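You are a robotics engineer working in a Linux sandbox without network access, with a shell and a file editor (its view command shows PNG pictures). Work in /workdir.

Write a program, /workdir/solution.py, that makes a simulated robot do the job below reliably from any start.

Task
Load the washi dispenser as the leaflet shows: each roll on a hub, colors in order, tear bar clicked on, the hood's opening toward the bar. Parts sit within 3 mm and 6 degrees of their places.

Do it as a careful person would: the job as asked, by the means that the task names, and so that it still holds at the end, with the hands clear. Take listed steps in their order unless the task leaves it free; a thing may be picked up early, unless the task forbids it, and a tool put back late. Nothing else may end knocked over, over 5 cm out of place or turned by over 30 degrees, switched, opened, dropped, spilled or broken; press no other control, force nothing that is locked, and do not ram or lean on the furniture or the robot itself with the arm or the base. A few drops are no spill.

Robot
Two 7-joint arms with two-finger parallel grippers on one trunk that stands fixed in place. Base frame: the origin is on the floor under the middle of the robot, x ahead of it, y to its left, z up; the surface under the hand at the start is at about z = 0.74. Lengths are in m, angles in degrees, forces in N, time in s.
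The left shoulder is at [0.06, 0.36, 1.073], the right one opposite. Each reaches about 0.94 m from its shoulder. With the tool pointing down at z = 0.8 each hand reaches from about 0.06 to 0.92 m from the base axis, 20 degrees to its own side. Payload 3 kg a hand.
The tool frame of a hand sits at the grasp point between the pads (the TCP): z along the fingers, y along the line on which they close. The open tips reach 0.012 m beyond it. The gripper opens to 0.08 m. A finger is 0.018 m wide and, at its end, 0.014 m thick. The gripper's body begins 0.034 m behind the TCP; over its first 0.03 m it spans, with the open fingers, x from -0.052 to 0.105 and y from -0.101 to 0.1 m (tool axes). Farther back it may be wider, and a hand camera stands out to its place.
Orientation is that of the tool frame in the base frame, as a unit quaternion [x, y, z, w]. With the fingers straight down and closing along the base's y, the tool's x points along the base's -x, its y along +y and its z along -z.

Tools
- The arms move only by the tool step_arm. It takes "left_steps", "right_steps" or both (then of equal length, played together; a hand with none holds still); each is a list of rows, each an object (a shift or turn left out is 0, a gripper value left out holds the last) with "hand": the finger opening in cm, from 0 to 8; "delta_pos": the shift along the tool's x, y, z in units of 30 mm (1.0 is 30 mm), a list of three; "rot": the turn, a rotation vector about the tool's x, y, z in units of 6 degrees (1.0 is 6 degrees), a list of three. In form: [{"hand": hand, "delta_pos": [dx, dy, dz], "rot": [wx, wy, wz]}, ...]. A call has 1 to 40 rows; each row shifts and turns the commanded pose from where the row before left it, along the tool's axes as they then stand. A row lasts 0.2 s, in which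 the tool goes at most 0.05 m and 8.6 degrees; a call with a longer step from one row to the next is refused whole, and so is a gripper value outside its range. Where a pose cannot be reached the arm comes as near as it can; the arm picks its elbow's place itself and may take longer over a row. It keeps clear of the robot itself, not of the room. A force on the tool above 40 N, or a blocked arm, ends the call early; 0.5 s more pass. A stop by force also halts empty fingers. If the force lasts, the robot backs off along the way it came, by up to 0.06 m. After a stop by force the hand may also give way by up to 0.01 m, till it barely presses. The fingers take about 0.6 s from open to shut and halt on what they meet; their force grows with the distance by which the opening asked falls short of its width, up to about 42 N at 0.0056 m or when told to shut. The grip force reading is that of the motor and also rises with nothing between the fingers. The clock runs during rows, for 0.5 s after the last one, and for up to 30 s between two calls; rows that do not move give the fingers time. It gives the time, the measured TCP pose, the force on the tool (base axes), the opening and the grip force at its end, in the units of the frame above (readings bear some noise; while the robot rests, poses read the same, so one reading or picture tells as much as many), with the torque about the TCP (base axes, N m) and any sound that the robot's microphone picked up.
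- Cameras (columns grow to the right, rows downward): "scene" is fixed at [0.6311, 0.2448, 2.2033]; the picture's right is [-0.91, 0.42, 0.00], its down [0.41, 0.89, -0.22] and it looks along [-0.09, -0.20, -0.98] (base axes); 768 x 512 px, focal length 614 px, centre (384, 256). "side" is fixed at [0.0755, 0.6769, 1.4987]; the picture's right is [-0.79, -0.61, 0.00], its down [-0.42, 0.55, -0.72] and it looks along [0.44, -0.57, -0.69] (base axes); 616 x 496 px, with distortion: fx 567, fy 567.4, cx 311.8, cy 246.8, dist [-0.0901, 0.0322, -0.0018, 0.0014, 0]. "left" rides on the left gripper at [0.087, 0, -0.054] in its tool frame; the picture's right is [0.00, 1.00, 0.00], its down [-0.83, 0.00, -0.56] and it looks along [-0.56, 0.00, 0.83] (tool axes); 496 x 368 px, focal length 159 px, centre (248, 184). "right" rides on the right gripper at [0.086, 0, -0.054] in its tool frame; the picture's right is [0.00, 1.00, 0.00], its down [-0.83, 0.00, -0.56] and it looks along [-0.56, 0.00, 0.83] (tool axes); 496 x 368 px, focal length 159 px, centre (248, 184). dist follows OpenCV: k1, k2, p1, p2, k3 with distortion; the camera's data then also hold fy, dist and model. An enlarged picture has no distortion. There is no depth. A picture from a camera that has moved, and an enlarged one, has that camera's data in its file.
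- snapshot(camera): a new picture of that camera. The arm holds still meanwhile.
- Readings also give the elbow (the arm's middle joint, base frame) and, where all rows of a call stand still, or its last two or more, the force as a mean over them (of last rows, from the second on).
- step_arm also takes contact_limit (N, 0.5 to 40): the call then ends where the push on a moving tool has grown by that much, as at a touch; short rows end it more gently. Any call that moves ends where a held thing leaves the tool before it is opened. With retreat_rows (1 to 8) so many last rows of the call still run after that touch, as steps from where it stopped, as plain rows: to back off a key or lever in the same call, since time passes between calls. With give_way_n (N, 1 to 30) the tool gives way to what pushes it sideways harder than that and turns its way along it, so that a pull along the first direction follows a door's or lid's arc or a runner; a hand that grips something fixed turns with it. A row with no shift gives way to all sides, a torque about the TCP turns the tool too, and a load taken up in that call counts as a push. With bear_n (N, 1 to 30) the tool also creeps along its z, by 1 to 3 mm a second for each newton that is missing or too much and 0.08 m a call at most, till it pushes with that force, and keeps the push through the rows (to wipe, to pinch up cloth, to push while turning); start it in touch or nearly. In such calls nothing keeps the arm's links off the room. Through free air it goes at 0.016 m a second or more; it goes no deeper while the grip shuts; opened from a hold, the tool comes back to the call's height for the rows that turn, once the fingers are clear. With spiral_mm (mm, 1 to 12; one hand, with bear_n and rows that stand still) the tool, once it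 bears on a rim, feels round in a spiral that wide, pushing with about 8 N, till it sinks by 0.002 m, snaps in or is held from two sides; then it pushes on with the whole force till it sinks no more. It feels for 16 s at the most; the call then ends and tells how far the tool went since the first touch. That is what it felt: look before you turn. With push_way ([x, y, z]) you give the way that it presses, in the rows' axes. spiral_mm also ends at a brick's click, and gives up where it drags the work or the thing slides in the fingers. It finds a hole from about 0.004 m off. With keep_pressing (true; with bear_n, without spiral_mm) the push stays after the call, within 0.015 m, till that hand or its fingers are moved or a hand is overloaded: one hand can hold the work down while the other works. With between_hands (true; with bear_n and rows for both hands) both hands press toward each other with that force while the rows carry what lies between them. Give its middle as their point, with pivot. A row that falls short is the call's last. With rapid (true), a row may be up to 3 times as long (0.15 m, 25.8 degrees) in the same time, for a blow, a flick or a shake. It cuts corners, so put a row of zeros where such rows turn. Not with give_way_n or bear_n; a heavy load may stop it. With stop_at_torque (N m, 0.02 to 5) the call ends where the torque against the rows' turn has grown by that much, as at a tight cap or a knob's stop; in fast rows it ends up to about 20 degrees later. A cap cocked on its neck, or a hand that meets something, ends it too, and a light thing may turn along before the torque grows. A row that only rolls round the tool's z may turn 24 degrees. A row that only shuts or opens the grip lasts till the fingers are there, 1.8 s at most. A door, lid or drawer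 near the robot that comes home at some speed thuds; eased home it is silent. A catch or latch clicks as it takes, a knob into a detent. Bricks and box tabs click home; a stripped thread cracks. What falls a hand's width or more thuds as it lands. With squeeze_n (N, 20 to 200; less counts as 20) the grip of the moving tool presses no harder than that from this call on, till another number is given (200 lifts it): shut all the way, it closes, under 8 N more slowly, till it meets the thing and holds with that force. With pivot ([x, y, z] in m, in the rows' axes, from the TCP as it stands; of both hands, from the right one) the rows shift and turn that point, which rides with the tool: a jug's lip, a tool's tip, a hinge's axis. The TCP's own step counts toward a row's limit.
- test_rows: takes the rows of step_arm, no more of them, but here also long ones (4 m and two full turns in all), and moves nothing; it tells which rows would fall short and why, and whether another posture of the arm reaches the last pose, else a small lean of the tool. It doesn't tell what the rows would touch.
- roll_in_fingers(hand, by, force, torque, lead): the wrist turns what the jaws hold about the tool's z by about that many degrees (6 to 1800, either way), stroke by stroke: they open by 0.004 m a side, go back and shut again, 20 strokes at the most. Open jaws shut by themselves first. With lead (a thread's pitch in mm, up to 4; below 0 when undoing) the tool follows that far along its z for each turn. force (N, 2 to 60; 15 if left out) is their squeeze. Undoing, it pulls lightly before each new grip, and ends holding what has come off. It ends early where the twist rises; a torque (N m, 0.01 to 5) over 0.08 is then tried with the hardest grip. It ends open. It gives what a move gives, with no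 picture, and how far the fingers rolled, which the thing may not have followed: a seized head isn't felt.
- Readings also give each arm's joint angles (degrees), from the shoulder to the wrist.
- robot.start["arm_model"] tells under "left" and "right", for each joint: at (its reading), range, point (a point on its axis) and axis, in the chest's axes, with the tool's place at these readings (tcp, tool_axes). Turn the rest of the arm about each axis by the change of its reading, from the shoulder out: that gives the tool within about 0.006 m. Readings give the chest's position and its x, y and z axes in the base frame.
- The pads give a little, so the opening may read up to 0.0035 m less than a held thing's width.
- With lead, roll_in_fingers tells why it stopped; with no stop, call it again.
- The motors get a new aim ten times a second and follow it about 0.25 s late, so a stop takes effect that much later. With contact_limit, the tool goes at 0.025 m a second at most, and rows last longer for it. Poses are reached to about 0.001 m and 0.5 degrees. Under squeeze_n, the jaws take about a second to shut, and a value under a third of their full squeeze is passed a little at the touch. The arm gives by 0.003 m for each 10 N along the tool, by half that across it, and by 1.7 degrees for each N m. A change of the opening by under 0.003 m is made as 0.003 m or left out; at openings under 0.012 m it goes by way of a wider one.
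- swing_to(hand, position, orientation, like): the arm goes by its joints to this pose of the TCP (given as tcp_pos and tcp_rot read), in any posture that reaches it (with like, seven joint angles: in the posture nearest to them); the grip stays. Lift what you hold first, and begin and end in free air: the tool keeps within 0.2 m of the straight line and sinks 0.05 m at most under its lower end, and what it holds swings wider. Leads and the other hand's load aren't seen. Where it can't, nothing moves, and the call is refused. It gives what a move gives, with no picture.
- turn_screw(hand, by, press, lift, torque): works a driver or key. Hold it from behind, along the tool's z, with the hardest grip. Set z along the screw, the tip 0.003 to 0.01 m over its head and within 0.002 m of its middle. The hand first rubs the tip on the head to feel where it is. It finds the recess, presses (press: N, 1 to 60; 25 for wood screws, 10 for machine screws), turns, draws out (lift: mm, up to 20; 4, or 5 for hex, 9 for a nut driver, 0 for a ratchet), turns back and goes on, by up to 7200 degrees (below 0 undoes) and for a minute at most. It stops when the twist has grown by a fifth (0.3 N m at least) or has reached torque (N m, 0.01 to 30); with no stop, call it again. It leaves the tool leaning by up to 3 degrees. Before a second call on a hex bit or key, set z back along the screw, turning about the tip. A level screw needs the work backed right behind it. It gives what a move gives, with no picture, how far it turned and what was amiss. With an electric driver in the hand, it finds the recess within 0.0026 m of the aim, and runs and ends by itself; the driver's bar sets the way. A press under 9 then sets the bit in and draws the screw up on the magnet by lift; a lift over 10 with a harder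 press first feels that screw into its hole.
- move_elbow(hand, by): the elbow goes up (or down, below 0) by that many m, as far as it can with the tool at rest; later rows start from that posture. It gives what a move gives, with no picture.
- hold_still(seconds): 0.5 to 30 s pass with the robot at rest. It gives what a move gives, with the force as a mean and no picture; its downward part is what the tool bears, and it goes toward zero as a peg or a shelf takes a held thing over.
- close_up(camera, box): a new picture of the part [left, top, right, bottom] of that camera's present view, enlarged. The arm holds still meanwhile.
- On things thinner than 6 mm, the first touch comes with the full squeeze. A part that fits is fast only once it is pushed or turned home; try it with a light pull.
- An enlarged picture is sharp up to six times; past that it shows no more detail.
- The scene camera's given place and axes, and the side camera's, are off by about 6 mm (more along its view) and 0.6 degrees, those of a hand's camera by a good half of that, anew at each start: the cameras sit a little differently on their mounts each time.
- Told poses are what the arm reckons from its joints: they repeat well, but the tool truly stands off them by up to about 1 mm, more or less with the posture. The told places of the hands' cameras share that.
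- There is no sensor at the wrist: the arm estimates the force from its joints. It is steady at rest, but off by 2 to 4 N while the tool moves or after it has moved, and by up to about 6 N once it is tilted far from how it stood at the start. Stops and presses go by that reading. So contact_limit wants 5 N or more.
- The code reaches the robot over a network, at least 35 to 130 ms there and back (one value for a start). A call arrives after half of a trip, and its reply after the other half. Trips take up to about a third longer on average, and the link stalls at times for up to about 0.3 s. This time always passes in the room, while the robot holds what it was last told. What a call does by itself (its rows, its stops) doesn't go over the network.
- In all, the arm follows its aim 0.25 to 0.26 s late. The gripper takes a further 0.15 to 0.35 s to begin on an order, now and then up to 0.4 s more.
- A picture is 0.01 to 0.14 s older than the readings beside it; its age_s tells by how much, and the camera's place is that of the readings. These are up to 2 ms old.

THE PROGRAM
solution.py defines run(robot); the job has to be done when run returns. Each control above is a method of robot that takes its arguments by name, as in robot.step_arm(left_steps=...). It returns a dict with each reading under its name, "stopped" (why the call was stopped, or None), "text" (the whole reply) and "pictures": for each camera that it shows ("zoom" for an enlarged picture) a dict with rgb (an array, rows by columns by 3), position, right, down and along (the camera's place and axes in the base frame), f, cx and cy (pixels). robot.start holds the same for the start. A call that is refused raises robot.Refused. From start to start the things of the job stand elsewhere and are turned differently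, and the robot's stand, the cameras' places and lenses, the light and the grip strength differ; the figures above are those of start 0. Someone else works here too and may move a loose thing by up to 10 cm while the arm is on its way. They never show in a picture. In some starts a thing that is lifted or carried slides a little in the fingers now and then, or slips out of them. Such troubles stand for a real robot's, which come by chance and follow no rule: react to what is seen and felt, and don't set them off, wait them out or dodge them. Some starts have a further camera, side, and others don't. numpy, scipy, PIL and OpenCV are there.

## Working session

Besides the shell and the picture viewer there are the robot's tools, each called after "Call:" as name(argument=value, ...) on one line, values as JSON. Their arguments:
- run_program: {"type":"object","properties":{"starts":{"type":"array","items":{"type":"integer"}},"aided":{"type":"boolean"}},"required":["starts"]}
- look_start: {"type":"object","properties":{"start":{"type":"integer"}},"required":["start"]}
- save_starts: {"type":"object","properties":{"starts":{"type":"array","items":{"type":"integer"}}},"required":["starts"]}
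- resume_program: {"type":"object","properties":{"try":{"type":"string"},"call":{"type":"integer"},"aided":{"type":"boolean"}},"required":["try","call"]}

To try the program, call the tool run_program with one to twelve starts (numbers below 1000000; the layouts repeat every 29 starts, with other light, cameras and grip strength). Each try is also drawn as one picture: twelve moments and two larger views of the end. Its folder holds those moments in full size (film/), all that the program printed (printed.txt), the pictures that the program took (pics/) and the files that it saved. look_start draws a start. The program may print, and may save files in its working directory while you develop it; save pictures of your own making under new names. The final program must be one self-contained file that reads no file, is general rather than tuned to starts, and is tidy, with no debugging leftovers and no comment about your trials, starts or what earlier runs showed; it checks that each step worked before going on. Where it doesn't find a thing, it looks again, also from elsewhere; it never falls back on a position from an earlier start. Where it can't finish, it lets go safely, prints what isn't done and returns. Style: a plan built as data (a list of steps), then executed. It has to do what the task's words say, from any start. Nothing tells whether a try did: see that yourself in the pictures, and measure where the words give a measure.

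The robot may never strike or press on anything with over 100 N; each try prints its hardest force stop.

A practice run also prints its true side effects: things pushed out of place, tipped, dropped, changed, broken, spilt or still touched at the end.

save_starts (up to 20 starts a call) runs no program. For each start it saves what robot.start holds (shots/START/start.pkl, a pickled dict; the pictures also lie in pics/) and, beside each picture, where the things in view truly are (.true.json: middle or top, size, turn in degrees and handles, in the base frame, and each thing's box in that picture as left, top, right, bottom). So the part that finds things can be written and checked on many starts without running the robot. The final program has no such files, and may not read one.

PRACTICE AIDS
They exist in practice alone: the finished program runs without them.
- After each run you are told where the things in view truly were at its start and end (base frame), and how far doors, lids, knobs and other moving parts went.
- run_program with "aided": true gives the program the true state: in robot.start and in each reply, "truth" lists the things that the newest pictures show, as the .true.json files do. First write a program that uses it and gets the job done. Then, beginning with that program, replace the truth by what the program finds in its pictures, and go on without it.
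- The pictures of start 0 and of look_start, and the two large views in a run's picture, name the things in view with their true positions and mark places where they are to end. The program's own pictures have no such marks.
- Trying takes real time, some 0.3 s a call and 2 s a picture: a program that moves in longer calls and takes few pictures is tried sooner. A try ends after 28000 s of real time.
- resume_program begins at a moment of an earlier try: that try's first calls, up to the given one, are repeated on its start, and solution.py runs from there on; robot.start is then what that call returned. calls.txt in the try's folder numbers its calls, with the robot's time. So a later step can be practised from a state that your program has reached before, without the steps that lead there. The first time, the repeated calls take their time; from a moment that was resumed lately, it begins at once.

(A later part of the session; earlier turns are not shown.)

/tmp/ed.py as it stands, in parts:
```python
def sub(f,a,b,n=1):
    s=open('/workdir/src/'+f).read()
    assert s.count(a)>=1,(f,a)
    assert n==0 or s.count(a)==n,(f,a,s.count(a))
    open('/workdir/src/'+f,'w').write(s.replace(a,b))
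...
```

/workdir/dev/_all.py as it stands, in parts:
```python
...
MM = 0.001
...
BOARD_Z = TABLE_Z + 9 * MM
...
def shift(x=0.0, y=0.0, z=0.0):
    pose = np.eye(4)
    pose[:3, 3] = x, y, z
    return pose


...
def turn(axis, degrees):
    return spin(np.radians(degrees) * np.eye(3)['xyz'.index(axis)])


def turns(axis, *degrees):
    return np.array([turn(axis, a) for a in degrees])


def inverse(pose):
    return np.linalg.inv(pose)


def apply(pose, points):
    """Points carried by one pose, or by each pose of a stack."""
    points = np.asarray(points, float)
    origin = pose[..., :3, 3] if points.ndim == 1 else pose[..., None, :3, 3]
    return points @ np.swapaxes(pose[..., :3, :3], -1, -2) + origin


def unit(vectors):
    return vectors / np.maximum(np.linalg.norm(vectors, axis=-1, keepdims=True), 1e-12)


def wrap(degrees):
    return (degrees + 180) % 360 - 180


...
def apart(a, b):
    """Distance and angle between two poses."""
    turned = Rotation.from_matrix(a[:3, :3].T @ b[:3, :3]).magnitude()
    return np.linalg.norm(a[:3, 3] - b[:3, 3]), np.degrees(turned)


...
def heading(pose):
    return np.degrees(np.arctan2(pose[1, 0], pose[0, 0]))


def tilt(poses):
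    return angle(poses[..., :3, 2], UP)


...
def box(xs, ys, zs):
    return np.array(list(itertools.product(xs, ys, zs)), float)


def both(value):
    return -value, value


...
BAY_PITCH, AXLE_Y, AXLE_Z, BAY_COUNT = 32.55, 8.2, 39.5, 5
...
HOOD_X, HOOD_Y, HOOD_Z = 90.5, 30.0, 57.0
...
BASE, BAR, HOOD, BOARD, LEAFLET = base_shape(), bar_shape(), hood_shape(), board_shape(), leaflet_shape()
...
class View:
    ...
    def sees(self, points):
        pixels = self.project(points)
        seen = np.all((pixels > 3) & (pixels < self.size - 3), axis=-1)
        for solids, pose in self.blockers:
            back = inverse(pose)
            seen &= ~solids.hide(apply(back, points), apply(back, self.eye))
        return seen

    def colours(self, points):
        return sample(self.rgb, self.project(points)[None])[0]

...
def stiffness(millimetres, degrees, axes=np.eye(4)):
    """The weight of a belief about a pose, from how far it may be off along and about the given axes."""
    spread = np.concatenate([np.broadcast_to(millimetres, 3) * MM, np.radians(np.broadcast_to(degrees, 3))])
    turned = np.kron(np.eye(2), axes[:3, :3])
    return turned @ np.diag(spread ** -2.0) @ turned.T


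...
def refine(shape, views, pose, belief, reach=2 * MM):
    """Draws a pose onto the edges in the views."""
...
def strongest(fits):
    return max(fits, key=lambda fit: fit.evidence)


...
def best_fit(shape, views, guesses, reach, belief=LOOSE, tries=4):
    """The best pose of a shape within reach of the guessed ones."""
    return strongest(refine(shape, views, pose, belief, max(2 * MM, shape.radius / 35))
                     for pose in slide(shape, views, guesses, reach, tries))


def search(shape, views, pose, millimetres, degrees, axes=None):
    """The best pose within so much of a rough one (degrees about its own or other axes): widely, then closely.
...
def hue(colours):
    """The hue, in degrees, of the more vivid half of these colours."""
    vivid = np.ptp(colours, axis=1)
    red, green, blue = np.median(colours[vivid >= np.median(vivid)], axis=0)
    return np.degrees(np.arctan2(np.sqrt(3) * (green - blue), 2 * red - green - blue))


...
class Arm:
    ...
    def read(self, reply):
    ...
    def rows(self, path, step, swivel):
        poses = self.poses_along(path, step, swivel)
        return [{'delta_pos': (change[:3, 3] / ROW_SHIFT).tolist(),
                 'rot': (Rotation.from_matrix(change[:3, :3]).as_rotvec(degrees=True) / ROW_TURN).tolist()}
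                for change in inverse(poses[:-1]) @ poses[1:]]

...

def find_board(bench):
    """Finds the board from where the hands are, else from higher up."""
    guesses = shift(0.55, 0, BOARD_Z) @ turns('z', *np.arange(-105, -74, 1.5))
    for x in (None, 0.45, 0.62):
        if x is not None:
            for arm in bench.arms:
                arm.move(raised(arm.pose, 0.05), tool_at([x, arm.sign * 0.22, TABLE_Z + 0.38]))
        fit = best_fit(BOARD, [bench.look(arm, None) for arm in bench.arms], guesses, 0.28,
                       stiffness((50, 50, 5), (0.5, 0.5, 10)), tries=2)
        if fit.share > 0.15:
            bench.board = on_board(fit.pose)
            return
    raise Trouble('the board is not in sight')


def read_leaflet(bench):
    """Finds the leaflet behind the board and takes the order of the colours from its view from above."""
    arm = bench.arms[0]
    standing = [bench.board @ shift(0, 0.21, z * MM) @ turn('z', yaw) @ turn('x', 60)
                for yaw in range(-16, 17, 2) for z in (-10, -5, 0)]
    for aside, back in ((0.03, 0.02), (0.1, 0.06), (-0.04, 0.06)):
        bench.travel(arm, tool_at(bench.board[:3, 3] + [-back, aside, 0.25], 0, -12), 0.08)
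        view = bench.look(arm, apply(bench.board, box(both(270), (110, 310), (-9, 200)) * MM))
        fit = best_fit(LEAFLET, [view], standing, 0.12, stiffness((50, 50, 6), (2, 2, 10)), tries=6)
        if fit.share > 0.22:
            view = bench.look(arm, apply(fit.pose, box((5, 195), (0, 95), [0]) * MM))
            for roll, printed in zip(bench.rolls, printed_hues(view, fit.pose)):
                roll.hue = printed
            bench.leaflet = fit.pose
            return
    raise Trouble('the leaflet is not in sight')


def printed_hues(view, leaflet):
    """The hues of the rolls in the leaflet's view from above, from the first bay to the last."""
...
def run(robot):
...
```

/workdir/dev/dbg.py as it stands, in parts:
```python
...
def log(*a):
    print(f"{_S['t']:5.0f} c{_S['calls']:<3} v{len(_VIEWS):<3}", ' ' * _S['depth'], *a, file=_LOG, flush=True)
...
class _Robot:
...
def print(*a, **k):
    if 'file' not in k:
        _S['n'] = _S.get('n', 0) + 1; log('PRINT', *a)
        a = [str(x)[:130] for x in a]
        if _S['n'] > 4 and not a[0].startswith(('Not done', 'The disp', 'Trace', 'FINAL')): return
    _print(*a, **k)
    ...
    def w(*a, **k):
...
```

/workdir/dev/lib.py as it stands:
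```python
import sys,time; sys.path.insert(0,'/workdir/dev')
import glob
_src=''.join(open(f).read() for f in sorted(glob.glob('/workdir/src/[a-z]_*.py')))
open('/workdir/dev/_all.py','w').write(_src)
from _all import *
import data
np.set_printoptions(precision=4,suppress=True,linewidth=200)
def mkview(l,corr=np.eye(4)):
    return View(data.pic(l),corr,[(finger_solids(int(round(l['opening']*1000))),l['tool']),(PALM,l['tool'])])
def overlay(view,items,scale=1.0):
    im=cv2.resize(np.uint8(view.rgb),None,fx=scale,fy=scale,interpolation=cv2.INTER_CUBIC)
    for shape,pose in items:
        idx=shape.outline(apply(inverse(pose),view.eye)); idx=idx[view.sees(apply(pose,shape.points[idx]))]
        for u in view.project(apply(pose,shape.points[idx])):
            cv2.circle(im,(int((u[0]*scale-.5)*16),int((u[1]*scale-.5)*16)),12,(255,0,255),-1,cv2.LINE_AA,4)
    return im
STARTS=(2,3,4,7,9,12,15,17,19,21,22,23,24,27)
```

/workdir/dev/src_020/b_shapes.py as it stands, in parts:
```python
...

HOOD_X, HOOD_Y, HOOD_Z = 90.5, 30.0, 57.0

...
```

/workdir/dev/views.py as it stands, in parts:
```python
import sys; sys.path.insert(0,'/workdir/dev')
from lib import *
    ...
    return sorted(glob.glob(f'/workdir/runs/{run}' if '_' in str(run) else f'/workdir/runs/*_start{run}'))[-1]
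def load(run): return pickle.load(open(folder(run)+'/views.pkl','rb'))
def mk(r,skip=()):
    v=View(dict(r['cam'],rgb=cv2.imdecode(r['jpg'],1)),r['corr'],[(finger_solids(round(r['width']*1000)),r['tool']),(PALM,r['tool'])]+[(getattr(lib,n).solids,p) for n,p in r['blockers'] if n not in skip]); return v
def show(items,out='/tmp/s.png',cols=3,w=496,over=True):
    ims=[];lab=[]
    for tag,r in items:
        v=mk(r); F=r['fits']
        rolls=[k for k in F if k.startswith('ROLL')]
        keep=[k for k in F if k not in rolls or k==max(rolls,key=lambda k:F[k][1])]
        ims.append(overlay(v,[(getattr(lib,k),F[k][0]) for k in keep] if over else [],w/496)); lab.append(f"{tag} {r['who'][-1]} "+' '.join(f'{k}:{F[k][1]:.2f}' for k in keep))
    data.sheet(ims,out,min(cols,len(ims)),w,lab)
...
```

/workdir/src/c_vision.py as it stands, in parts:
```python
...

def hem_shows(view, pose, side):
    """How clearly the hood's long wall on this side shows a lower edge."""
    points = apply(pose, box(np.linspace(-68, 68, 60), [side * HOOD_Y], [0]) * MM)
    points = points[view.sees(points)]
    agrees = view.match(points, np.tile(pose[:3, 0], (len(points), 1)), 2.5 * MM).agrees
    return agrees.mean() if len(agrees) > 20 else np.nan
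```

```bash
cd /workdir; ls runs/024_start64; cat runs/024_start64/printed.txt | head; cat > dev/tb.py <<'E'
import sys; sys.path.insert(0,'/workdir/dev')
from views import *
import os
from multiprocessing import Pool
def early(run):
    c=f'/tmp/early_{os.path.basename(run)}.pkl'
    if os.path.exists(c): return pickle.load(open(c,'rb'))
    V=pickle.load(open(run+'/views.pkl','rb'))
    T={}
    for r in V[:30]:
        for t in r['truth']: T.setdefault(t['name'],t)
    d=dict(board=[r for r in V if r['who'][-1]=='find_board'],leaflet=[r for r in V if r['who'][-1]=='read_leaflet'],T=T)
    pickle.dump(d,open(c,'wb')); return d
RUNS=[r for r in sorted(glob.glob('/workdir/runs/0[123]*_start*')) if os.path.exists(r+'/views.pkl') and r.split('/')[-1]>='017']
def name(run): return run.split('/')[-1].replace('_start',':')
E
cat > /tmp/t.py <<'E'
import sys; sys.path.insert(0,'/workdir/dev')
from tb import *
def job(run):
    d=early(run); out=[]
    if 'dispenser board' not in d['T']: return name(run)+' no truth'
    t=d['T']['dispenser board']; true=shift(*t['centre'][:2],BOARD_Z)@turn('z',t['yaw'])
    for k in range(0,min(len(d['board']),6),2):
        views=[mk(r) for r in d['board'][k:k+2]]
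        B=stiffness((50, 50, 5), (0.5, 0.5, 10))
        f=best_fit(BOARD,views,shift(0.55, 0, BOARD_Z) @ turns('z', *np.arange(-105, -74, 1.5)),0.28,B,tries=2)
        g=refine(BOARD,views,true,B,0.012)
        out.append(f'{f.share:.2f} e{apart(f.pose,true)[0]*1000:.0f} true{g.share:.2f}')
    return f"{name(run)} x{t['centre'][0]:.2f} "+' | '.join(out)
with Pool(2) as p: R=p.map(job,RUNS)
for i in range(0,len(R),3): print('   '.join(R[i:i+3]))
E
time python /tmp/t.py
```

```text
bench.pkl
calls.txt
film
film.png
log.txt
pics
printed.txt
solution.py
views.pkl
put a hub into roll 1: the hub is not where it was
The dispenser is loaded.
017:0 x0.55 0.28 e2 true0.28   017:12 x0.65 0.24 e1 true0.23   017:17 x0.60 0.36 e3 true0.37
017:19 x0.70 0.29 e5 true0.30   017:3 x0.50 0.34 e2 true0.34   017:9 x0.39 0.25 e4 true0.27
018:12 x0.65 0.24 e1 true0.22   018:17 x0.60 0.36 e3 true0.37   018:2 x0.60 0.29 e3 true0.27
018:25 x0.71 0.27 e3 true0.30   018:3 x0.50 0.34 e2 true0.34   018:7 x0.62 0.25 e6 true0.27
019:1 x0.50 0.33 e3 true0.33   019:10 x0.60 0.26 e6 true0.26   019:12 x0.65 0.24 e1 true0.23
019:17 x0.60 0.36 e3 true0.37   019:25 x0.71 0.27 e4 true0.30   019:5 x0.60 0.32 e4 true0.31
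019:6 x0.58 0.22 e5 true0.23   019:8 x0.60 0.26 e6 true0.28   020:0 x0.55 0.28 e2 true0.28
020:1 x0.50 0.33 e3 true0.33   020:11 x0.56 0.27 e3 true0.31   020:13 x0.60 0.31 e5 true0.26
020:14 x0.50 0.29 e4 true0.30   020:17 x0.60 0.36 e3 true0.37   020:4 x0.56 0.24 e8 true0.24
020:5 x0.60 0.32 e4 true0.31   020:6 x0.58 0.22 e6 true0.23   020:9 x0.39 0.25 e4 true0.27
021:31 x0.60 0.19 e5 true0.26   021:32 x0.50 0.25 e3 true0.18   021:36 x0.62 0.29 e4 true0.38
021:44 x0.50 0.30 e1 true0.36   021:45 x0.66 0.31 e3 true0.32   021:47 x0.65 0.26 e4 true0.26
021:48 x0.70 0.29 e6 true0.29   021:49 x0.65 0.26 e3 true0.26   021:50 x0.50 0.24 e7 true0.19
021:51 x0.70 0.23 e4 true0.27   021:52 x0.66 0.25 e4 true0.31   021:9 x0.39 0.25 e4 true0.27
022:37 x0.60 0.23 e8 true0.23   022:38 x0.39 0.07 e206 true0.30 | 0.29 e4 true0.29   022:39 x0.60 0.22 e2 true0.21
022:53 x0.65 0.30 e5 true0.31   022:55 x0.71 0.25 e6 true0.38   022:56 x0.60 0.18 e12 true0.22
022:57 x0.64 0.35 e3 true0.36   022:60 x0.60 0.21 e3 true0.21   022:61 x0.50 0.28 e4 true0.32
022:73 x0.50 0.33 e4 true0.34   022:79 x0.50 0.25 e5 true0.29   022:81 x0.66 0.32 e5 true0.28
023:51 x0.70 0.23 e4 true0.27   023:61 x0.50 0.28 e4 true0.32   024:55 x0.71 0.27 e6 true0.38
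024:58 x0.55 0.22 e3 true0.24   024:59 x0.50 0.29 e6 true0.28   024:62 x0.56 0.29 e7 true0.28
024:63 x0.60 0.23 e6 true0.27   024:64 x0.58 0.36 e7 true0.35   024:65 x0.62 0.33 e4 true0.26
024:66 x0.60 0.20 e6 true0.22   024:67 x0.39 0.08 e395 true0.30 | 0.12 e396 true0.33 | 0.10 e347 true0.34   024:68 x0.60 0.32 e6 true0.26
024:69 x0.56 0.24 e3 true0.26   024:84 x0.71 0.30 e3 true0.30
real	0m12.489s
user	0m23.067s
sys	0m0.671s
```

```bash
cd /workdir; cat > /tmp/t.py <<'E'
import sys; sys.path.insert(0,'/workdir/dev')
from tb import *
def contrast(views,pose):
    ins=apply(pose,box(np.linspace(-360,360,25),np.linspace(-130,130,11),[0])*MM)
    out=apply(pose,np.vstack([box(both(410),np.linspace(-130,130,11),[-9]),box(np.linspace(-360,360,25),both(180),[-9])])*MM)
    a,b=(np.median(np.concatenate([v.colours(p)[v.sees(p)].mean(axis=1) for v in views])) for p in (ins,out))
    return a/b
def job(run):
    d=early(run); out=[]
    t=d['T']['dispenser board']; true=shift(*t['centre'][:2],BOARD_Z)@turn('z',t['yaw'])
    for k in range(0,min(len(d['board']),6),2):
        views=[mk(r) for r in d['board'][k:k+2]]
        B=stiffness((50, 50, 5), (0.5, 0.5, 10)); t0=time.process_time()
        fits=[best_fit(BOARD,views,shift(x, y, BOARD_Z) @ turns('z', *np.arange(-102, -77, 1.5)),0.09,B,tries=2) for x in (0.3,0.42,0.54,0.66,0.78) for y in (-0.15,0,0.15)]
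        f=strongest(fits); w=max((g for g in fits if apart(g.pose,true)[0]>0.03),key=lambda g:g.share)
        out.append(f'{f.share:.2f} e{apart(f.pose,true)[0]*1000:.0f} c{contrast(views,f.pose):.2f} w{w.share:.2f} e{apart(w.pose,true)[0]*1000:.0f} c{contrast(views,w.pose):.2f}')
    return f"{name(run)} "+' | '.join(out)
with Pool(2) as p: R=p.map(job,RUNS[30:])
for i in range(0,len(R),3): print('   '.join(R[i:i+3]))
E
time python /tmp/t.py
```

```text
021:31 0.19 e4 c0.31 w0.11 e172 c0.31   021:32 0.26 e3 c0.29 w0.11 e143 c0.95   021:36 0.38 e4 c0.35 w0.19 e77 c0.37
021:44 0.30 e1 c0.34 w0.10 e115 c0.77   021:45 0.32 e3 c0.39 w0.14 e31 c0.40   021:47 0.26 e4 c0.24 w0.18 e74 c0.24
021:48 0.30 e3 c0.35 w0.11 e171 c0.44   021:49 0.26 e3 c0.37 w0.10 e272 c1.21   021:50 0.26 e5 c0.24 w0.15 e136 c0.87
021:51 0.27 e5 c0.33 w0.10 e176 c0.34   021:52 0.29 e7 c0.32 w0.11 e57 c1.17   021:9 0.25 e4 c0.27 w0.13 e72 c0.28
022:37 0.24 e7 c0.29 w0.10 e107 c1.20   022:38 0.30 e2 c0.22 w0.15 e90 c0.21 | 0.29 e4 c0.22 w0.15 e78 c0.22   022:39 0.23 e3 c0.22 w0.12 e104 c0.23
022:53 0.30 e5 c0.36 w0.09 e330 c0.52   022:55 0.38 e7 c0.30 w0.09 e101 c1.26   022:56 0.24 e6 c0.26 w0.12 e113 c0.27
022:57 0.36 e4 c0.29 w0.11 e120 c0.52   022:60 0.26 e5 c0.30 w0.15 e325 c0.46   022:61 0.30 e4 c0.31 w0.14 e406 c0.84
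022:73 0.35 e3 c0.25 w0.11 e315 c1.05   022:79 0.24 e2 c0.28 w0.14 e134 c0.93   022:81 0.31 e5 c0.33 w0.14 e52 c1.03
023:51 0.27 e5 c0.33 w0.10 e176 c0.34   023:61 0.30 e4 c0.31 w0.13 e183 c0.31   024:55 0.39 e7 c0.30 w0.09 e101 c1.31
024:58 0.24 e3 c0.29 w0.11 e149 c0.31   024:59 0.29 e7 c0.32 w0.17 e110 c0.87   024:62 0.29 e5 c0.35 w0.17 e86 c0.37
024:63 0.28 e1 c0.28 w0.15 e75 c0.28   024:64 0.36 e7 c0.38 w0.18 e74 c0.48   024:65 0.33 e4 c0.37 w0.19 e81 c0.40
024:66 0.21 e6 c0.34 w0.09 e109 c1.21   024:67 0.28 e4 c0.21 w0.10 e112 c0.24 | 0.19 e3 c0.20 w0.13 e77 c0.20 | 0.25 e8 c0.25 w0.13 e363 c1.20   024:68 0.32 e6 c0.26 w0.15 e82 c0.29
024:69 0.24 e3 c0.25 w0.14 e74 c0.28   024:84 0.30 e3 c0.34 w0.15 e75 c0.37
real	2m1.645s
user	3m34.582s
sys	0m9.276s
```

```bash
cd /workdir; cat > /tmp/t.py <<'E'
import sys; sys.path.insert(0,'/workdir/dev')
from tb import *
def job(run):
    d=early(run); out=[]
    if not d['leaflet']: return name(run)
    t=d['T']['dispenser board']; board=shift(*t['centre'][:2],BOARD_Z)@turn('z',t['yaw'])
    view=mk(d['leaflet'][0]); B=stiffness((50, 50, 6), (2, 2, 10))
    standing = [board @ shift(0, 0.21, z * MM) @ turn('z', yaw) @ turn('x', 60) for yaw in range(-16, 17, 2) for z in (-10, -5, 0)]
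    f=best_fit(LEAFLET, [view], standing, 0.12, B, tries=6)
    g=search(LEAFLET,[view],f.pose,30,(2,2,4),np.eye(4))
    l=inverse(board)@g.pose
    h=printed_hues(mk(d['leaflet'][1]),g.pose)
    return f"{name(run)} {f.share:.2f} {g.share:.2f} d{apart(f.pose,g.pose)[0]*1000:.0f} ({l[0,3]*1000:.0f},{l[1,3]*1000:.0f},{l[2,3]*1000:.0f}) y{heading(l):.0f} t{tilt(l):.0f} h{h[0]:.0f}"
with Pool(2) as p: R=p.map(job,RUNS[30:])
for i in range(0,len(R),3): print('   '.join(R[i:i+3]))
E
time python /tmp/t.py
```

```text
021:31 0.46 0.47 d2 (-42,218,-6) y4 t61 h7   021:32 0.45 0.45 d0 (17,211,1) y-1 t60 h6   021:36 0.32 0.47 d12 (82,197,-4) y-1 t60 h5
021:44 0.37 0.44 d11 (67,222,-10) y-11 t60 h7   021:45 0.46 0.47 d5 (21,189,-2) y-2 t60 h7   021:47 0.47 0.47 d0 (1,198,-3) y1 t60 h9
021:48 0.44 0.46 d1 (13,213,3) y-1 t61 h6   021:49 0.43 0.48 d2 (-45,204,-5) y9 t61 h8   021:50 0.47 0.48 d6 (1,208,-1) y1 t61 h0
021:51 0.41 0.41 d5 (47,209,-2) y11 t61 h7   021:52 0.42 0.44 d5 (14,213,-3) y5 t61 h5   021:9 0.47 0.47 d4 (-4,217,-3) y0 t61 h6
022:37 0.25 0.42 d10 (-94,192,-4) y-2 t61 h1   022:38 0.38 0.39 d0 (-4,221,-5) y1 t61 h4   022:39 0.38 0.37 d0 (-73,204,-4) y7 t60 h7
022:53 0.47 0.48 d4 (3,200,-4) y-2 t60 h8   022:55 0.42 0.44 d5 (-74,200,-7) y-0 t60 h7   022:56 0.33 0.50 d7 (71,215,5) y-4 t60 h6
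022:57 0.49 0.51 d6 (50,220,-2) y-5 t60 h8   022:60 0.45 0.46 d1 (-43,217,-4) y4 t60 h6   022:61 0.49 0.50 d0 (11,218,-7) y-1 t60 h6
022:73 0.47 0.49 d5 (69,218,-0) y-11 t60 h7   022:79 0.42 0.45 d2 (7,203,-4) y0 t61 h0   022:81 0.48 0.48 d0 (12,210,2) y5 t61 h10
023:51 0.40 0.41 d5 (47,209,-2) y10 t60 h8   023:61 0.49 0.49 d1 (11,218,-7) y-1 t60 h9   024:55 0.44 0.45 d5 (-73,200,-6) y-0 t60 h6
024:58 0.42 0.43 d1 (9,214,-2) y2 t60 h5   024:59 0.44 0.46 d1 (16,210,2) y3 t61 h7   024:62 0.45 0.47 d4 (55,211,-5) y8 t60 h9
024:63 0.54 0.54 d2 (-15,217,3) y1 t60 h6   024:64 0.26 0.26 d24 (4,205,8) y-2 t57 h-126   024:65 0.41 0.48 d5 (80,200,-2) y-1 t60 h5
024:66 0.28 0.38 d7 (-92,193,-5) y-2 t61 h1   024:67   024:68 0.30 0.44 d31 (-78,195,7) y6 t60 h7
024:69 0.41 0.43 d5 (37,207,-1) y5 t61 h4   024:84 0.40 0.48 d2 (-68,204,2) y1 t62 h7
real	0m11.516s
user	0m21.483s
sys	0m0.917s
```

```bash
cd /workdir; cat > /tmp/t.py <<'E'
import sys; sys.path.insert(0,'/workdir/dev')
from tb import *
def stripes(view,leaflet):
    def colour(us, vs):
        return view.colours(apply(leaflet, box(us, vs, [0]) * MM)).mean(axis=0)
    paper, plate = colour((8, 10, 12), range(25, 65, 4)), colour(range(40, 160, 4), (27, 29))
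    readings = np.array([[colour(u + offset + np.linspace(-4, 4, 5), np.linspace(40, 63, 15)) for u in 50.5 + 24.73 * np.arange(BAY_COUNT)] for offset in range(-30, 31)])
    d=np.minimum(np.linalg.norm(unit(readings/paper)-unit(plate/paper),axis=-1),np.linalg.norm(unit(readings/paper)-unit(paper/paper),axis=-1))
    i=np.argmax(d.sum(axis=1)); far=np.abs(np.arange(61)-i)>12
    return f'o{i-30} s{d[i].sum():.2f} min{d[i].min():.2f} w{d[far].sum(axis=1).max():.2f} wmin{d[far].min(axis=1).max():.2f} h{hue(readings[i,0][None]/paper):.0f} p{hue(plate[None]/paper):.0f}'
def job(run):
    d=early(run); out=[]
    if not d['leaflet']: return name(run)
    t=d['T']['dispenser board']; board=shift(*t['centre'][:2],BOARD_Z)@turn('z',t['yaw'])
    view=mk(d['leaflet'][0]); B=stiffness((50, 50, 6), (2, 2, 10))
    f=strongest(best_fit(LEAFLET, [view], [board @ shift(x*MM, 0.21, z * MM) @ turn('z', yaw) @ turn('x', 60) for yaw in range(-16, 17, 2) for z in (-10, -5, 0)], 0.04, B) for x in range(-120,121,40))
    g=strongest([f,search(LEAFLET,[view],f.pose,15,(2,2,3),np.eye(4))])
    return f"{name(run)} {f.share:.2f} {g.share:.2f} d{apart(f.pose,g.pose)[0]*1000:.0f} "+stripes(mk(d['leaflet'][1]),g.pose)
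with Pool(2) as p: R=p.map(job,RUNS[22:])
for i in range(0,len(R),2): print('   '.join(R[i:i+2]))
E
time python /tmp/t.py
```

```text
020:11 0.43 0.43 d0 o0 s1.00 min0.10 w0.98 wmin0.08 h4 p152   020:13 0.44 0.45 d5 o3 s1.04 min0.08 w1.01 wmin0.08 h5 p144
020:14 0.49 0.49 d0 o1 s1.04 min0.08 w1.04 wmin0.08 h9 p146   020:17 0.44 0.44 d0 o-25 s0.95 min0.09 w0.93 wmin0.08 h151 p144
020:4 0.51 0.51 d1 o-3 s1.11 min0.07 w1.10 wmin0.08 h7 p150   020:5 0.50 0.50 d0 o3 s1.05 min0.08 w1.03 wmin0.08 h6 p145
020:6 0.47 0.47 d0 o0 s0.93 min0.07 w0.92 wmin0.06 h8 p141   020:9 0.47 0.47 d3 o-25 s0.89 min0.07 w0.88 wmin0.07 h139 p143
021:31 0.47 0.48 d1 o-25 s0.98 min0.08 w0.96 wmin0.08 h149 p149   021:32 0.45 0.45 d0 o-1 s0.98 min0.10 w0.95 wmin0.08 h6 p154
021:36 0.47 0.47 d0 o0 s0.90 min0.08 w0.90 wmin0.07 h5 p152   021:44 0.42 0.44 d0 o1 s0.99 min0.09 w0.97 wmin0.07 h9 p151
021:45 0.46 0.47 d5 o-1 s0.97 min0.08 w0.95 wmin0.07 h7 p148   021:47 0.47 0.47 d0 o-26 s1.00 min0.08 w0.99 wmin0.09 h126 p131
021:48 0.44 0.46 d1 o-1 s0.88 min0.08 w0.87 wmin0.06 h6 p150   021:49 0.46 0.48 d1 o-3 s0.98 min0.07 w0.96 wmin0.07 h8 p151
021:50 0.47 0.48 d6 o0 s0.93 min0.10 w0.92 wmin0.08 h-0 p155   021:51 0.42 0.42 d0 o0 s0.94 min0.08 w0.94 wmin0.07 h7 p147
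021:52 0.42 0.43 d5 o-1 s0.94 min0.09 w0.93 wmin0.09 h5 p153   021:9 0.47 0.47 d0 o-25 s0.88 min0.07 w0.87 wmin0.07 h146 p143
022:37 0.41 0.42 d1 o0 s0.92 min0.11 w0.90 wmin0.09 h1 p162   022:38 0.38 0.38 d1 o0 s0.91 min0.09 w0.91 wmin0.09 h6 p151
022:39 0.38 0.38 d0 o-25 s0.96 min0.10 w0.95 wmin0.08 h147 p140   022:53 0.47 0.47 d0 o-4 s0.95 min0.07 w0.93 wmin0.07 h8 p149
022:55 0.45 0.45 d0 o-24 s0.96 min0.09 w0.96 wmin0.08 h145 p142   022:56 0.50 0.50 d1 o-3 s1.06 min0.10 w1.03 wmin0.09 h6 p155
022:57 0.52 0.52 d1 o-25 s1.04 min0.07 w1.03 wmin0.08 h146 p148   022:60 0.45 0.45 d0 o-25 s0.99 min0.09 w0.98 wmin0.09 h152 p149
022:61 0.49 0.50 d2 o-3 s1.02 min0.08 w0.99 wmin0.07 h7 p153   022:73 0.48 0.49 d1 o-3 s1.19 min0.11 w1.12 wmin0.09 h8 p153
022:79 0.45 0.45 d0 o0 s0.92 min0.10 w0.92 wmin0.10 h1 p157   022:81 0.48 0.49 d0 o-3 s0.97 min0.07 w0.96 wmin0.07 h10 p148
023:51 0.42 0.42 d0 o0 s0.93 min0.08 w0.93 wmin0.07 h8 p146   023:61 0.49 0.49 d1 o1 s1.03 min0.09 w1.02 wmin0.07 h9 p152
024:55 0.45 0.45 d6 o3 s0.99 min0.08 w0.96 wmin0.08 h6 p143   024:58 0.42 0.43 d1 o0 s0.97 min0.09 w0.97 wmin0.09 h5 p151
024:59 0.46 0.46 d0 o-24 s0.94 min0.08 w0.94 wmin0.08 h147 p147   024:62 0.47 0.47 d0 o1 s0.95 min0.08 w0.93 wmin0.07 h9 p152
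024:63 0.54 0.55 d2 o-1 s1.10 min0.08 w1.08 wmin0.08 h6 p150   024:64 0.45 0.45 d1 o3 s1.01 min0.07 w0.99 wmin0.08 h5 p153
024:65 0.48 0.48 d0 o0 s0.88 min0.07 w0.88 wmin0.07 h5 p152   024:66 0.38 0.38 d1 o-1 s0.86 min0.11 w0.82 wmin0.08 h1 p163
024:67   024:68 0.45 0.45 d0 o-25 s1.02 min0.09 w1.02 wmin0.08 h146 p142
024:69 0.43 0.43 d0 o-1 s0.99 min0.11 w0.97 wmin0.09 h4 p150   024:84 0.49 0.51 d5 o3 s1.00 min0.07 w0.96 wmin0.07 h7 p148
real	0m33.514s
user	0m59.912s
sys	0m2.512s
```

```bash
cd /workdir; python - <<'E'
import glob,re,numpy as np
H=[];B=[];R={}
for f in sorted(glob.glob('runs/02[0-4]_start*/log.txt')):
    n=f.split('/')[1]
    for i,l in enumerate(open(f)):
        m=re.search(r'examine .*hood HOOD.* y(\S+) err.* Y(\S+) \((.*)\)',l)
        if m:
            v=np.array([float(x) for x in m[3].split(',')]); d=np.nanmean(v[2:])-np.nanmean(v[:2])
            H.append((round(d,2),n,m[3],round(abs((float(m[1])-float(m[2])+180)%360-180))))
        m=re.search(r'examine .*tear bar BAR \S+ t(\d+) .* T(\d+) .*holes (\S+)',l)
        if m: B.append((float(m[3]),int(m[1]),int(m[2]),n))
        m=re.search(r'^\s+roll (\d) .* h(-?\d+)',l)
        if m: R.setdefault(m[1],[]).append((int(m[2]),n))
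print(len(H)); [print(h) for h in sorted(H)[:8]]; print([h for h in H if h[3]>10])
print(len(B),sorted(B)[:14])
print([b for b in B if abs(b[1]-b[2])>20])
for k in sorted(R):
    r=sorted(x for x in R[k] if x[1][-2:] not in('64','68')); print(k,r[:3],r[-3:])
E
```

```text
53
(np.float64(0.08), '020_start17', '0.04,0.02,0.08,0.15', 0)
(np.float64(0.12), '022_start39', '0.05,0.04,0.16,0.18', 0)
(np.float64(0.13), '021_start44', '0.51,0.02,0.06,0.73', 0)
(np.float64(0.14), '020_start1', '0.05,0.03,0.06,0.31', 0)
(np.float64(0.18), '020_start13', '0.04,0.07,0.14,0.34', 0)
(np.float64(0.18), '021_start52', '0.02,0.36,0.05,0.69', 1)
(np.float64(0.18), '022_start56', '0.05,0.42,0.30,0.52', 0)
(np.float64(0.19), '021_start51', '0.04,0.03,0.15,0.31', 0)
[]
46 [(0.17, 91, 90, '020_start17'), (0.22, 88, 90, '020_start17'), (0.41, 91, 90, '020_start17'), (0.89, 6, 5, '021_start48'), (0.91, 1, 0, '021_start44'), (0.93, 1, 0, '022_start53'), (0.93, 1, 0, '022_start81'), (0.94, 0, 0, '024_start66'), (0.94, 1, 0, '021_start49'), (0.95, 0, 0, '021_start45'), (0.95, 0, 0, '021_start47'), (0.95, 0, 0, '022_start37'), (0.95, 0, 0, '024_start58'), (0.95, 0, 0, '024_start84')]
[]
1 [(2, '020_start11'), (2, '020_start13'), (2, '020_start13')] [(5, '021_start9'), (5, '021_start9'), (5, '021_start9')]
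2 [(22, '022_start37'), (23, '020_start1'), (23, '020_start11')] [(29, '021_start9'), (29, '021_start9'), (29, '022_start79')]
3 [(43, '021_start50'), (43, '022_start37'), (44, '020_start6')] [(52, '022_start79'), (53, '022_start73'), (53, '022_start73')]
4 [(108, '020_start9'), (112, '020_start14'), (112, '020_start6')] [(125, '022_start60'), (125, '022_start60'), (125, '022_start79')]
5 [(-96, '022_start73'), (-96, '022_start73'), (-93, '022_start79')] [(-61, '022_start55'), (-60, '024_start62'), (-59, '021_start47')]
```

```bash
cd /workdir; for r in 020_start17 022_start39 021_start44; do grep -h "examine .*hood" runs/$r/log.txt | cut -c1-160; done; python - <<'E'
import sys,re; sys.path.insert(0,'/workdir/dev')
from views import *
items=[]
for r in '020_start17 022_start39 021_start44'.split():
    V=load(r); l=[l for l in open(f'runs/{r}/log.txt') if re.search('examine .*hood',l)]
    l=min(l,key=lambda l:(lambda v:np.nanmean(v[2:])-np.nanmean(v[:2]))([float(x) for x in re.search(r'\(([^()]*)\)\s*(\[.*)?$',l)[1].split(',')]))
    i=int(re.search(r' v(\d+)',l)[1]); items+=[(r,V[i-2]),(r,V[i-1])]
show(items,cols=2,w=660,over=False)
E
```

```text
 1075 c759 v186   examine HOOD:0.34 hood HOOD (0.742,0.253,0.786) t1 y-80.1 err(0.5,0.2,0.7) T0 Y-80.0 (0.04,0.02,0.08,0.15)
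 1126 c790 v194   examine HOOD:0.41 hood HOOD (0.642,0.214,0.785) t0 y174.8 err(-0.2,-0.3,-0.1) T0 Y175.0 (0.03,0.03,0.21,0.60)
 1172 c818 v202   examine HOOD:0.47 hood HOOD (0.641,0.214,0.785) t0 y174.8 err(-0.1,-0.1,-0.1) T0 Y175.0 (0.03,0.08,0.12,0.55)
  729 c553 v129   examine HOOD:0.39 hood HOOD (0.690,0.281,0.786) t1 y-90.2 err(0.7,0.2,0.7) T0 Y-90.0 (0.05,0.04,0.16,0.18)
  805 c548 v101   examine HOOD:0.46 hood HOOD (0.592,0.413,0.785) t0 y-129.6 err(-0.2,-0.2,-0.2) T0 Y-130.0 (0.04,0.04,0.21,0.87)
  896 c610 v115   examine HOOD:0.46 hood HOOD (0.549,0.020,0.786) t1 y-0.1 err(0.4,-0.1,0.8) T0 Y0.0 (0.51,0.02,0.06,0.73)
  993 c679 v130   examine HOOD:0.49 hood HOOD (0.511,-0.000,0.785) t1 y-15.2 err(-0.4,-0.2,0.3) T0 Y-15.0 (0.02,0.03,0.10,0.99)
```

View /tmp/s.png

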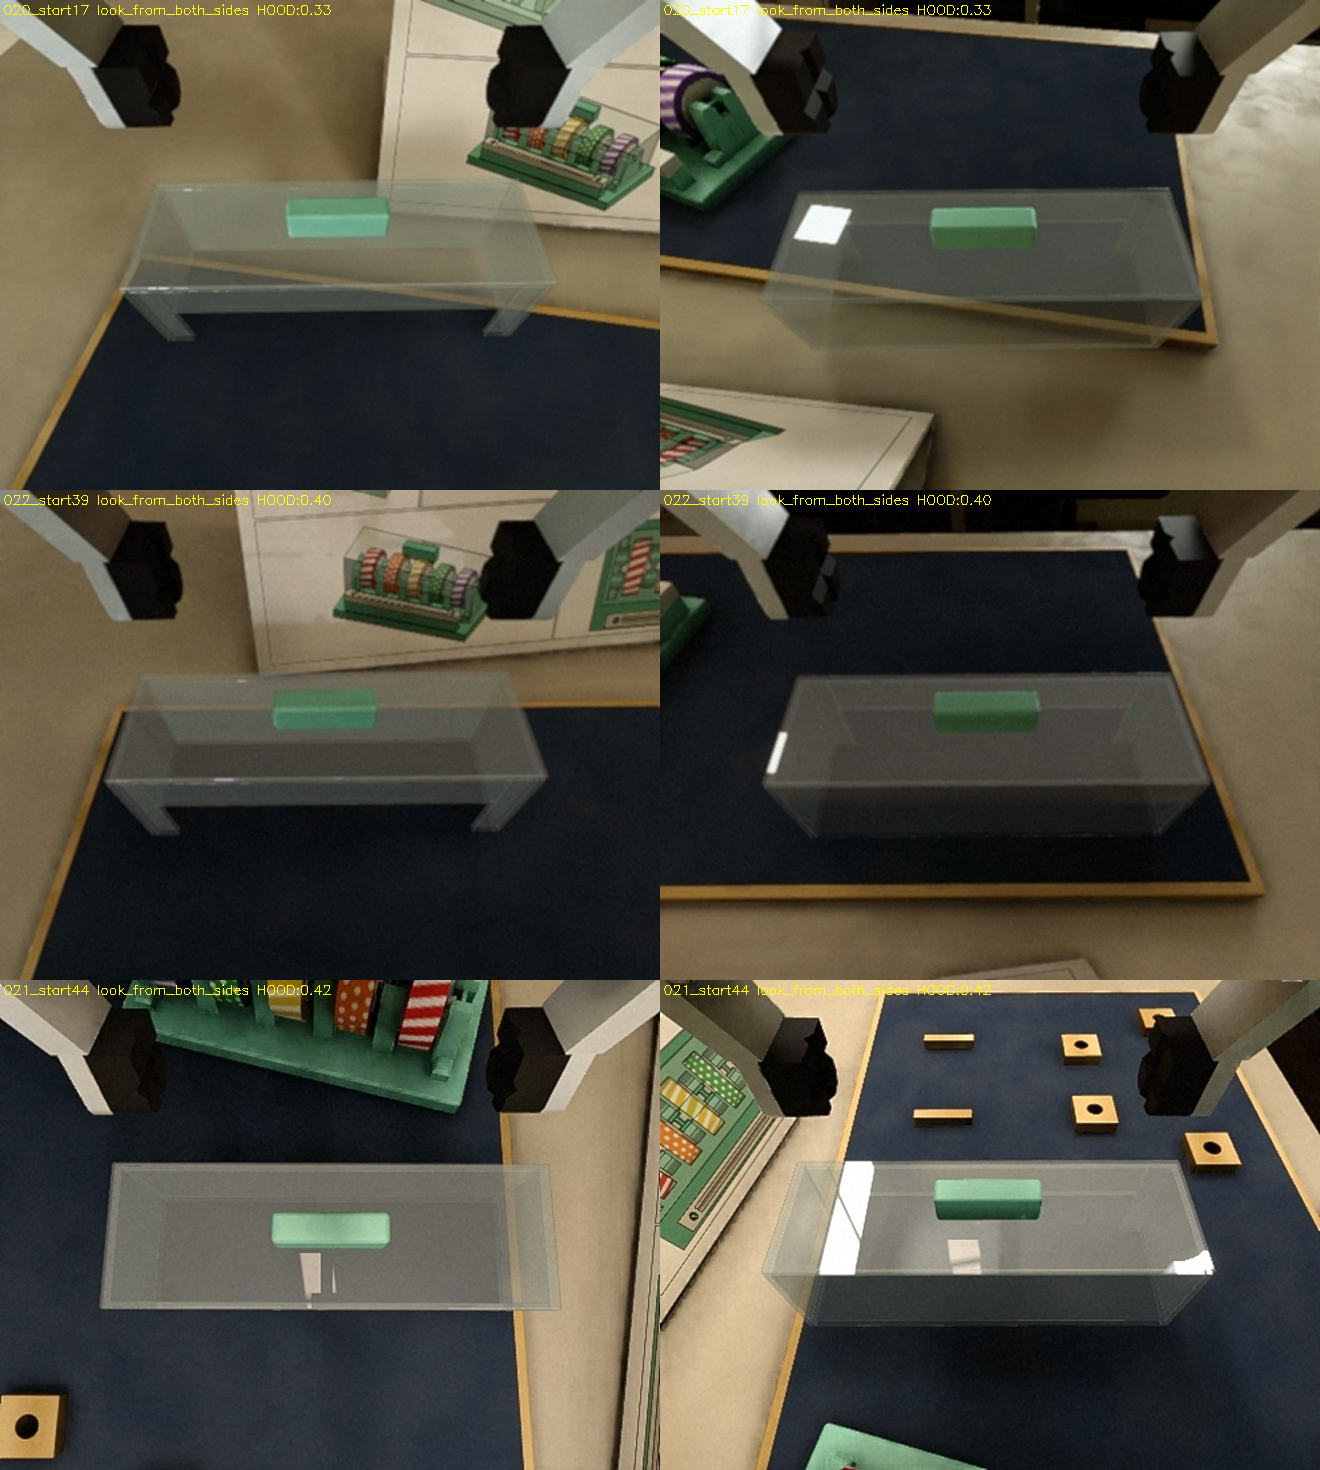

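```bash
cd /workdir; cat > dev/hoodset.py <<'E'
import sys,re,os; sys.path.insert(0,'/workdir/dev')
from views import *
def hoodset():
    c='/tmp/hoodset.pkl'; D=pickle.load(open(c,'rb')) if os.path.exists(c) else {}
    for f in sorted(glob.glob('/workdir/runs/0[23]*_start*/log.txt')):
        r=f.split('/')[-2]
        if r in D: continue
        D[r]=[]; V=None
        for l in open(f):
            m=re.search(r' v(\d+) +examine .*hood HOOD.* Y(\S+) ',l)
            if m:
                V=V or load(r); i=int(m[1]); recs=V[i-2:i]; pose=recs[1]['fits']['HOOD'][0]
                if abs(wrap(heading(pose)-float(m[2])))>90: pose=pose@turn('z',180)
                D[r].append((recs,pose))
    pickle.dump(D,open(c,'wb')); return [(r,*x) for r in D for x in D[r]]
E
cat > /tmp/t.py <<'E'
import sys; sys.path.insert(0,'/workdir/dev')
from hoodset import *
zs=np.arange(-14,66,0.5); rows={k:[] for k in ((-1,1),(1,1),(-1,0),(1,0))}
for r,recs,pose in hoodset():
    for rec in recs:
        v=mk(rec); eye=apply(inverse(pose),v.eye)
        for side in (-1,1):
            P=apply(pose,box(np.linspace(-66,66,67),[side*HOOD_Y],zs)*MM)
            c=np.log(v.colours(P).mean(axis=1)+8).reshape(67,-1)
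            g=np.median(c[:,4:]-c[:,:-4],axis=0)
            rows[side,int(side*eye[1]>0.03)].append(g)
ims=[np.clip(128+np.array(rows[k])*1000,0,255).astype(np.uint8) for k in rows]
H=max(len(i) for i in ims); ims=[np.pad(i,((0,H-len(i)),(0,4))) for i in ims]
cv2.imwrite('/tmp/s.png',cv2.resize(np.hstack(ims),None,fx=2,fy=8,interpolation=cv2.INTER_NEAREST))
g=np.median(np.array(rows[-1,1]),axis=0); print(zs[2:-2][np.argsort(-abs(g))[:8]],np.sort(-abs(g))[:8])
g=np.median(np.array(rows[1,1]),axis=0); print(zs[2:-2][np.argsort(-abs(g))[:8]],np.sort(-abs(g))[:8])
E
python /tmp/t.py
```

```text
[34.  33.5 55.  34.5 55.5 56.  56.5 35. ] [-0.3012 -0.2833 -0.2292 -0.2244 -0.2194 -0.1927 -0.1692 -0.1673]
[55.  -0.5 54.5  0.  56.  55.5 56.5 57. ] [-0.2064 -0.1893 -0.1716 -0.171  -0.1673 -0.1526 -0.1282 -0.1193]
```

View /tmp/s.png

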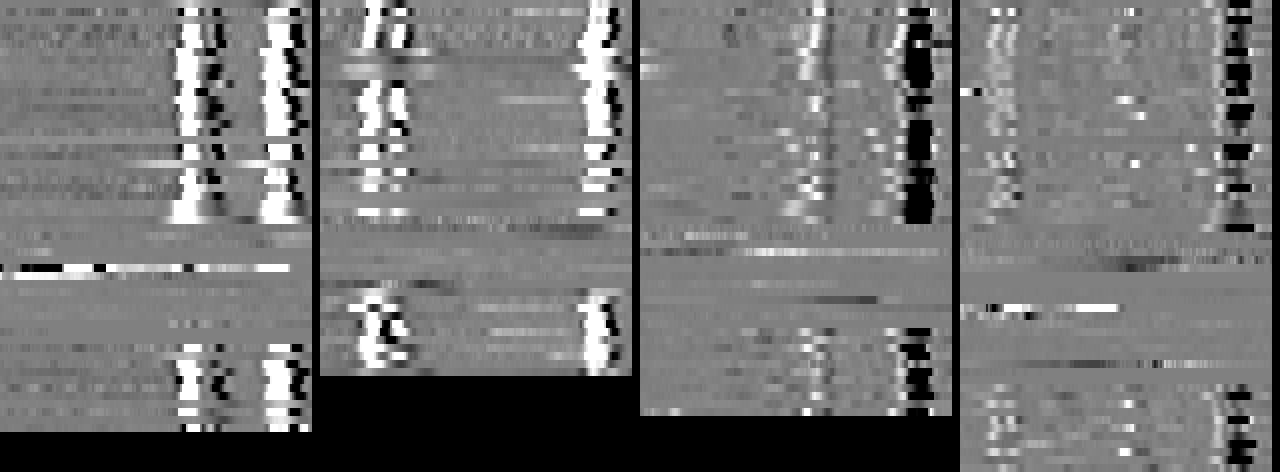

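```bash
cd /workdir; python - <<'E'
import sys; sys.path.insert(0,'/workdir/dev')
from ed import *
s=open('src/c_vision.py').read()
a=s.index('def hem_shows')
s=s[:a]+'''def openness(view, pose, side):
    """How much more clearly the hood's long wall on this side ends at the top of the opening than at its foot."""
    def step_at(z):
        points = apply(pose, box(range(-66, 67, 3), [side * HOOD_Y], z + np.arange(-4, 5)) * MM)
        light = np.log(view.colours(points).mean(axis=1) + 8).reshape(-1, 9)
        return np.abs(np.median(light[:, 2:] - light[:, :-2], axis=0)).max()

    return step_at(OPENING_Z) - step_at(0)
'''
open('src/c_vision.py','w').write(s)
sub('b_shapes.py' if 0 else 'src/b_shapes.py','HOOD_X, HOOD_Y, HOOD_Z = 90.5, 30.0, 57.0','HOOD_X, HOOD_Y, HOOD_Z, OPENING_Z = 90.5, 30.0, 57.0, 34.0') if 0 else None
E
cat dev/ed.py; sed -i 's/^HOOD_X, HOOD_Y, HOOD_Z = 90.5, 30.0, 57.0/HOOD_X, HOOD_Y, HOOD_Z, OPENING_Z = 90.5, 30.0, 57.0, 34.0/' src/b_shapes.py
cat > /tmp/t.py <<'E'
import sys; sys.path.insert(0,'/workdir/dev')
from hoodset import *
from multiprocessing import Pool
def tpose(rec):
    t=[t for t in rec['truth'] if 'hood' in t['name']][0]
    return shift(*t['centre'])@turn('z',t['yaw'])@shift(*-HOOD.middle)
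def job(x):
    r,recs=x; views=[mk(q) for q in recs]
    try: pose=search(HOOD,views,tpose(recs[1]),4,(4,4,3)).pose
    except IndexError: return (9,r,0)
    o=[[openness(v,pose,s) for v in views] for s in (-1,1)]
    return round(sum(o[0])-sum(o[1]),2),r,np.round(o,2).ravel().tolist()
A=[(r,recs) for r,recs,_ in hoodset()]
B=[]
for f in sorted(glob.glob('/workdir/runs/02[1-4]_start*/log.txt')):
    r=f.split('/')[-2]; m=re.search(r' v(\d+) +confirm_mounted True .*hood',open(f).read())
    if m: i=int(m[1]); B.append((r,load(r)[i-2:i]))
with Pool(2) as p:
    for X in A,B:
        R=sorted(p.map(job,X)); print(len(R),'median',R[len(R)//2][0]); [print(x) for x in R[:7]]
E
python /tmp/t.py
```

```text
def sub(f,a,b,n=1):
    s=open('/workdir/src/'+f).read()
    assert s.count(a)>=1,(f,a)
    assert n==0 or s.count(a)==n,(f,a,s.count(a))
    open('/workdir/src/'+f,'w').write(s.replace(a,b))
def between(f,a,b,new):
    s=open('/workdir/src/'+f).read()
    i=s.index(a); j=len(s) if b is None else s.index(b,i+1)
    open('/workdir/src/'+f,'w').write(s[:i]+new+s[j:])
53 median 0.93
(np.float32(0.1), '021_start50', [0.009999999776482582, 0.17000000178813934, -0.009999999776482582, 0.09000000357627869])
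(np.float32(0.23), '021_start48', [0.12999999523162842, 0.029999999329447746, -0.05000000074505806, -0.029999999329447746])
(np.float32(0.25), '024_start66', [0.019999999552965164, 0.009999999776482582, -0.009999999776482582, -0.2199999988079071])
(np.float32(0.34), '024_start69', [0.0, 0.009999999776482582, -0.3199999928474426, -0.009999999776482582])
(np.float32(0.36), '021_start52', [0.3400000035762787, -0.0, -0.009999999776482582, -0.009999999776482582])
(np.float32(0.36), '022_start37', [0.029999999329447746, -0.009999999776482582, -0.029999999329447746, -0.30000001192092896])
(np.float32(0.37), '022_start56', [0.3199999928474426, 0.0, -0.009999999776482582, -0.029999999329447746])
33 median 0.38
(np.float32(-0.03), '021_start48', [-0.07000000029802322, -0.019999999552965164, -0.05999999865889549, 0.009999999776482582])
(np.float32(0.11), '021_start47', [0.10999999940395355, -0.12999999523162842, -0.10000000149011612, -0.029999999329447746])
(np.float32(0.22), '022_start79', [0.019999999552965164, 0.20000000298023224, 0.0, 0.0])
(np.float32(0.22), '024_start69', [0.28999999165534973, 0.05000000074505806, -0.019999999552965164, 0.14000000059604645])
(np.float32(0.23), '024_start58', [0.20000000298023224, 0.019999999552965164, -0.0, -0.0])
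(np.float32(0.28), '021_start50', [0.029999999329447746, 0.25, -0.009999999776482582, 0.0])
(np.float32(0.3), '022_start39', [0.27000001072883606, 0.029999999329447746, -0.009999999776482582, 0.009999999776482582])
```

```bash
cd /workdir; cat >> /tmp/t.py <<'E'
print()
def job2(x):
    r,recs=x; views=[mk(q) for q in recs]
    pose=search(HOOD,views,tpose(recs[1]),4,(4,4,3)).pose
    return [(round(float(-s*openness(v,pose,s)),2),round((s*apply(inverse(pose),v.eye)[1]-0.03)/apply(inverse(pose),v.eye)[2],2),r,s) for v in views for s in (-1,1)]
with Pool(2) as p: R=sum(p.map(job2,A),[])
for x in sorted(R)[:10]: print(x)
for lo,hi in ((-2,-0.6),(-0.6,-0.15),(-0.15,0.1),(0.1,0.3),(0.3,0.6),(0.6,3)):
    v=[x[0] for x in R if lo<=x[1]<hi]; print(lo,hi,len(v),np.percentile(v,[0,10,50,90]).round(2) if v else '')
E
python /tmp/t.py | tail -17
```

```text
(-0.09, np.float64(0.45), '021_start50', 1)
(-0.07, np.float64(-0.71), '021_start32', 1)
(-0.01, np.float64(-0.59), '022_start37', -1)
(-0.01, np.float64(0.0), '021_start44', 1)
(0.0, np.float64(-0.8), '024_start69', -1)
(-0.0, np.float64(-0.55), '024_start62', 1)
(-0.0, np.float64(-0.54), '020_start4', 1)
(0.0, np.float64(-0.49), '022_start56', -1)
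(0.0, np.float64(-0.38), '024_start58', 1)
(-0.0, np.float64(-0.34), '021_start52', -1)
-2 -0.6 71 [-0.07  0.01  0.04  0.1 ]
-0.6 -0.15 35 [-0.01  0.    0.02  0.04]
-0.15 0.1 10 [-0.01 -0.    0.01  0.03]
0.1 0.3 23 [0.01 0.03 0.07 0.51]
0.3 0.6 69 [-0.09  0.2   0.46  0.9 ]
0.6 3 4 [0.28 0.42 0.82 1.04]
```

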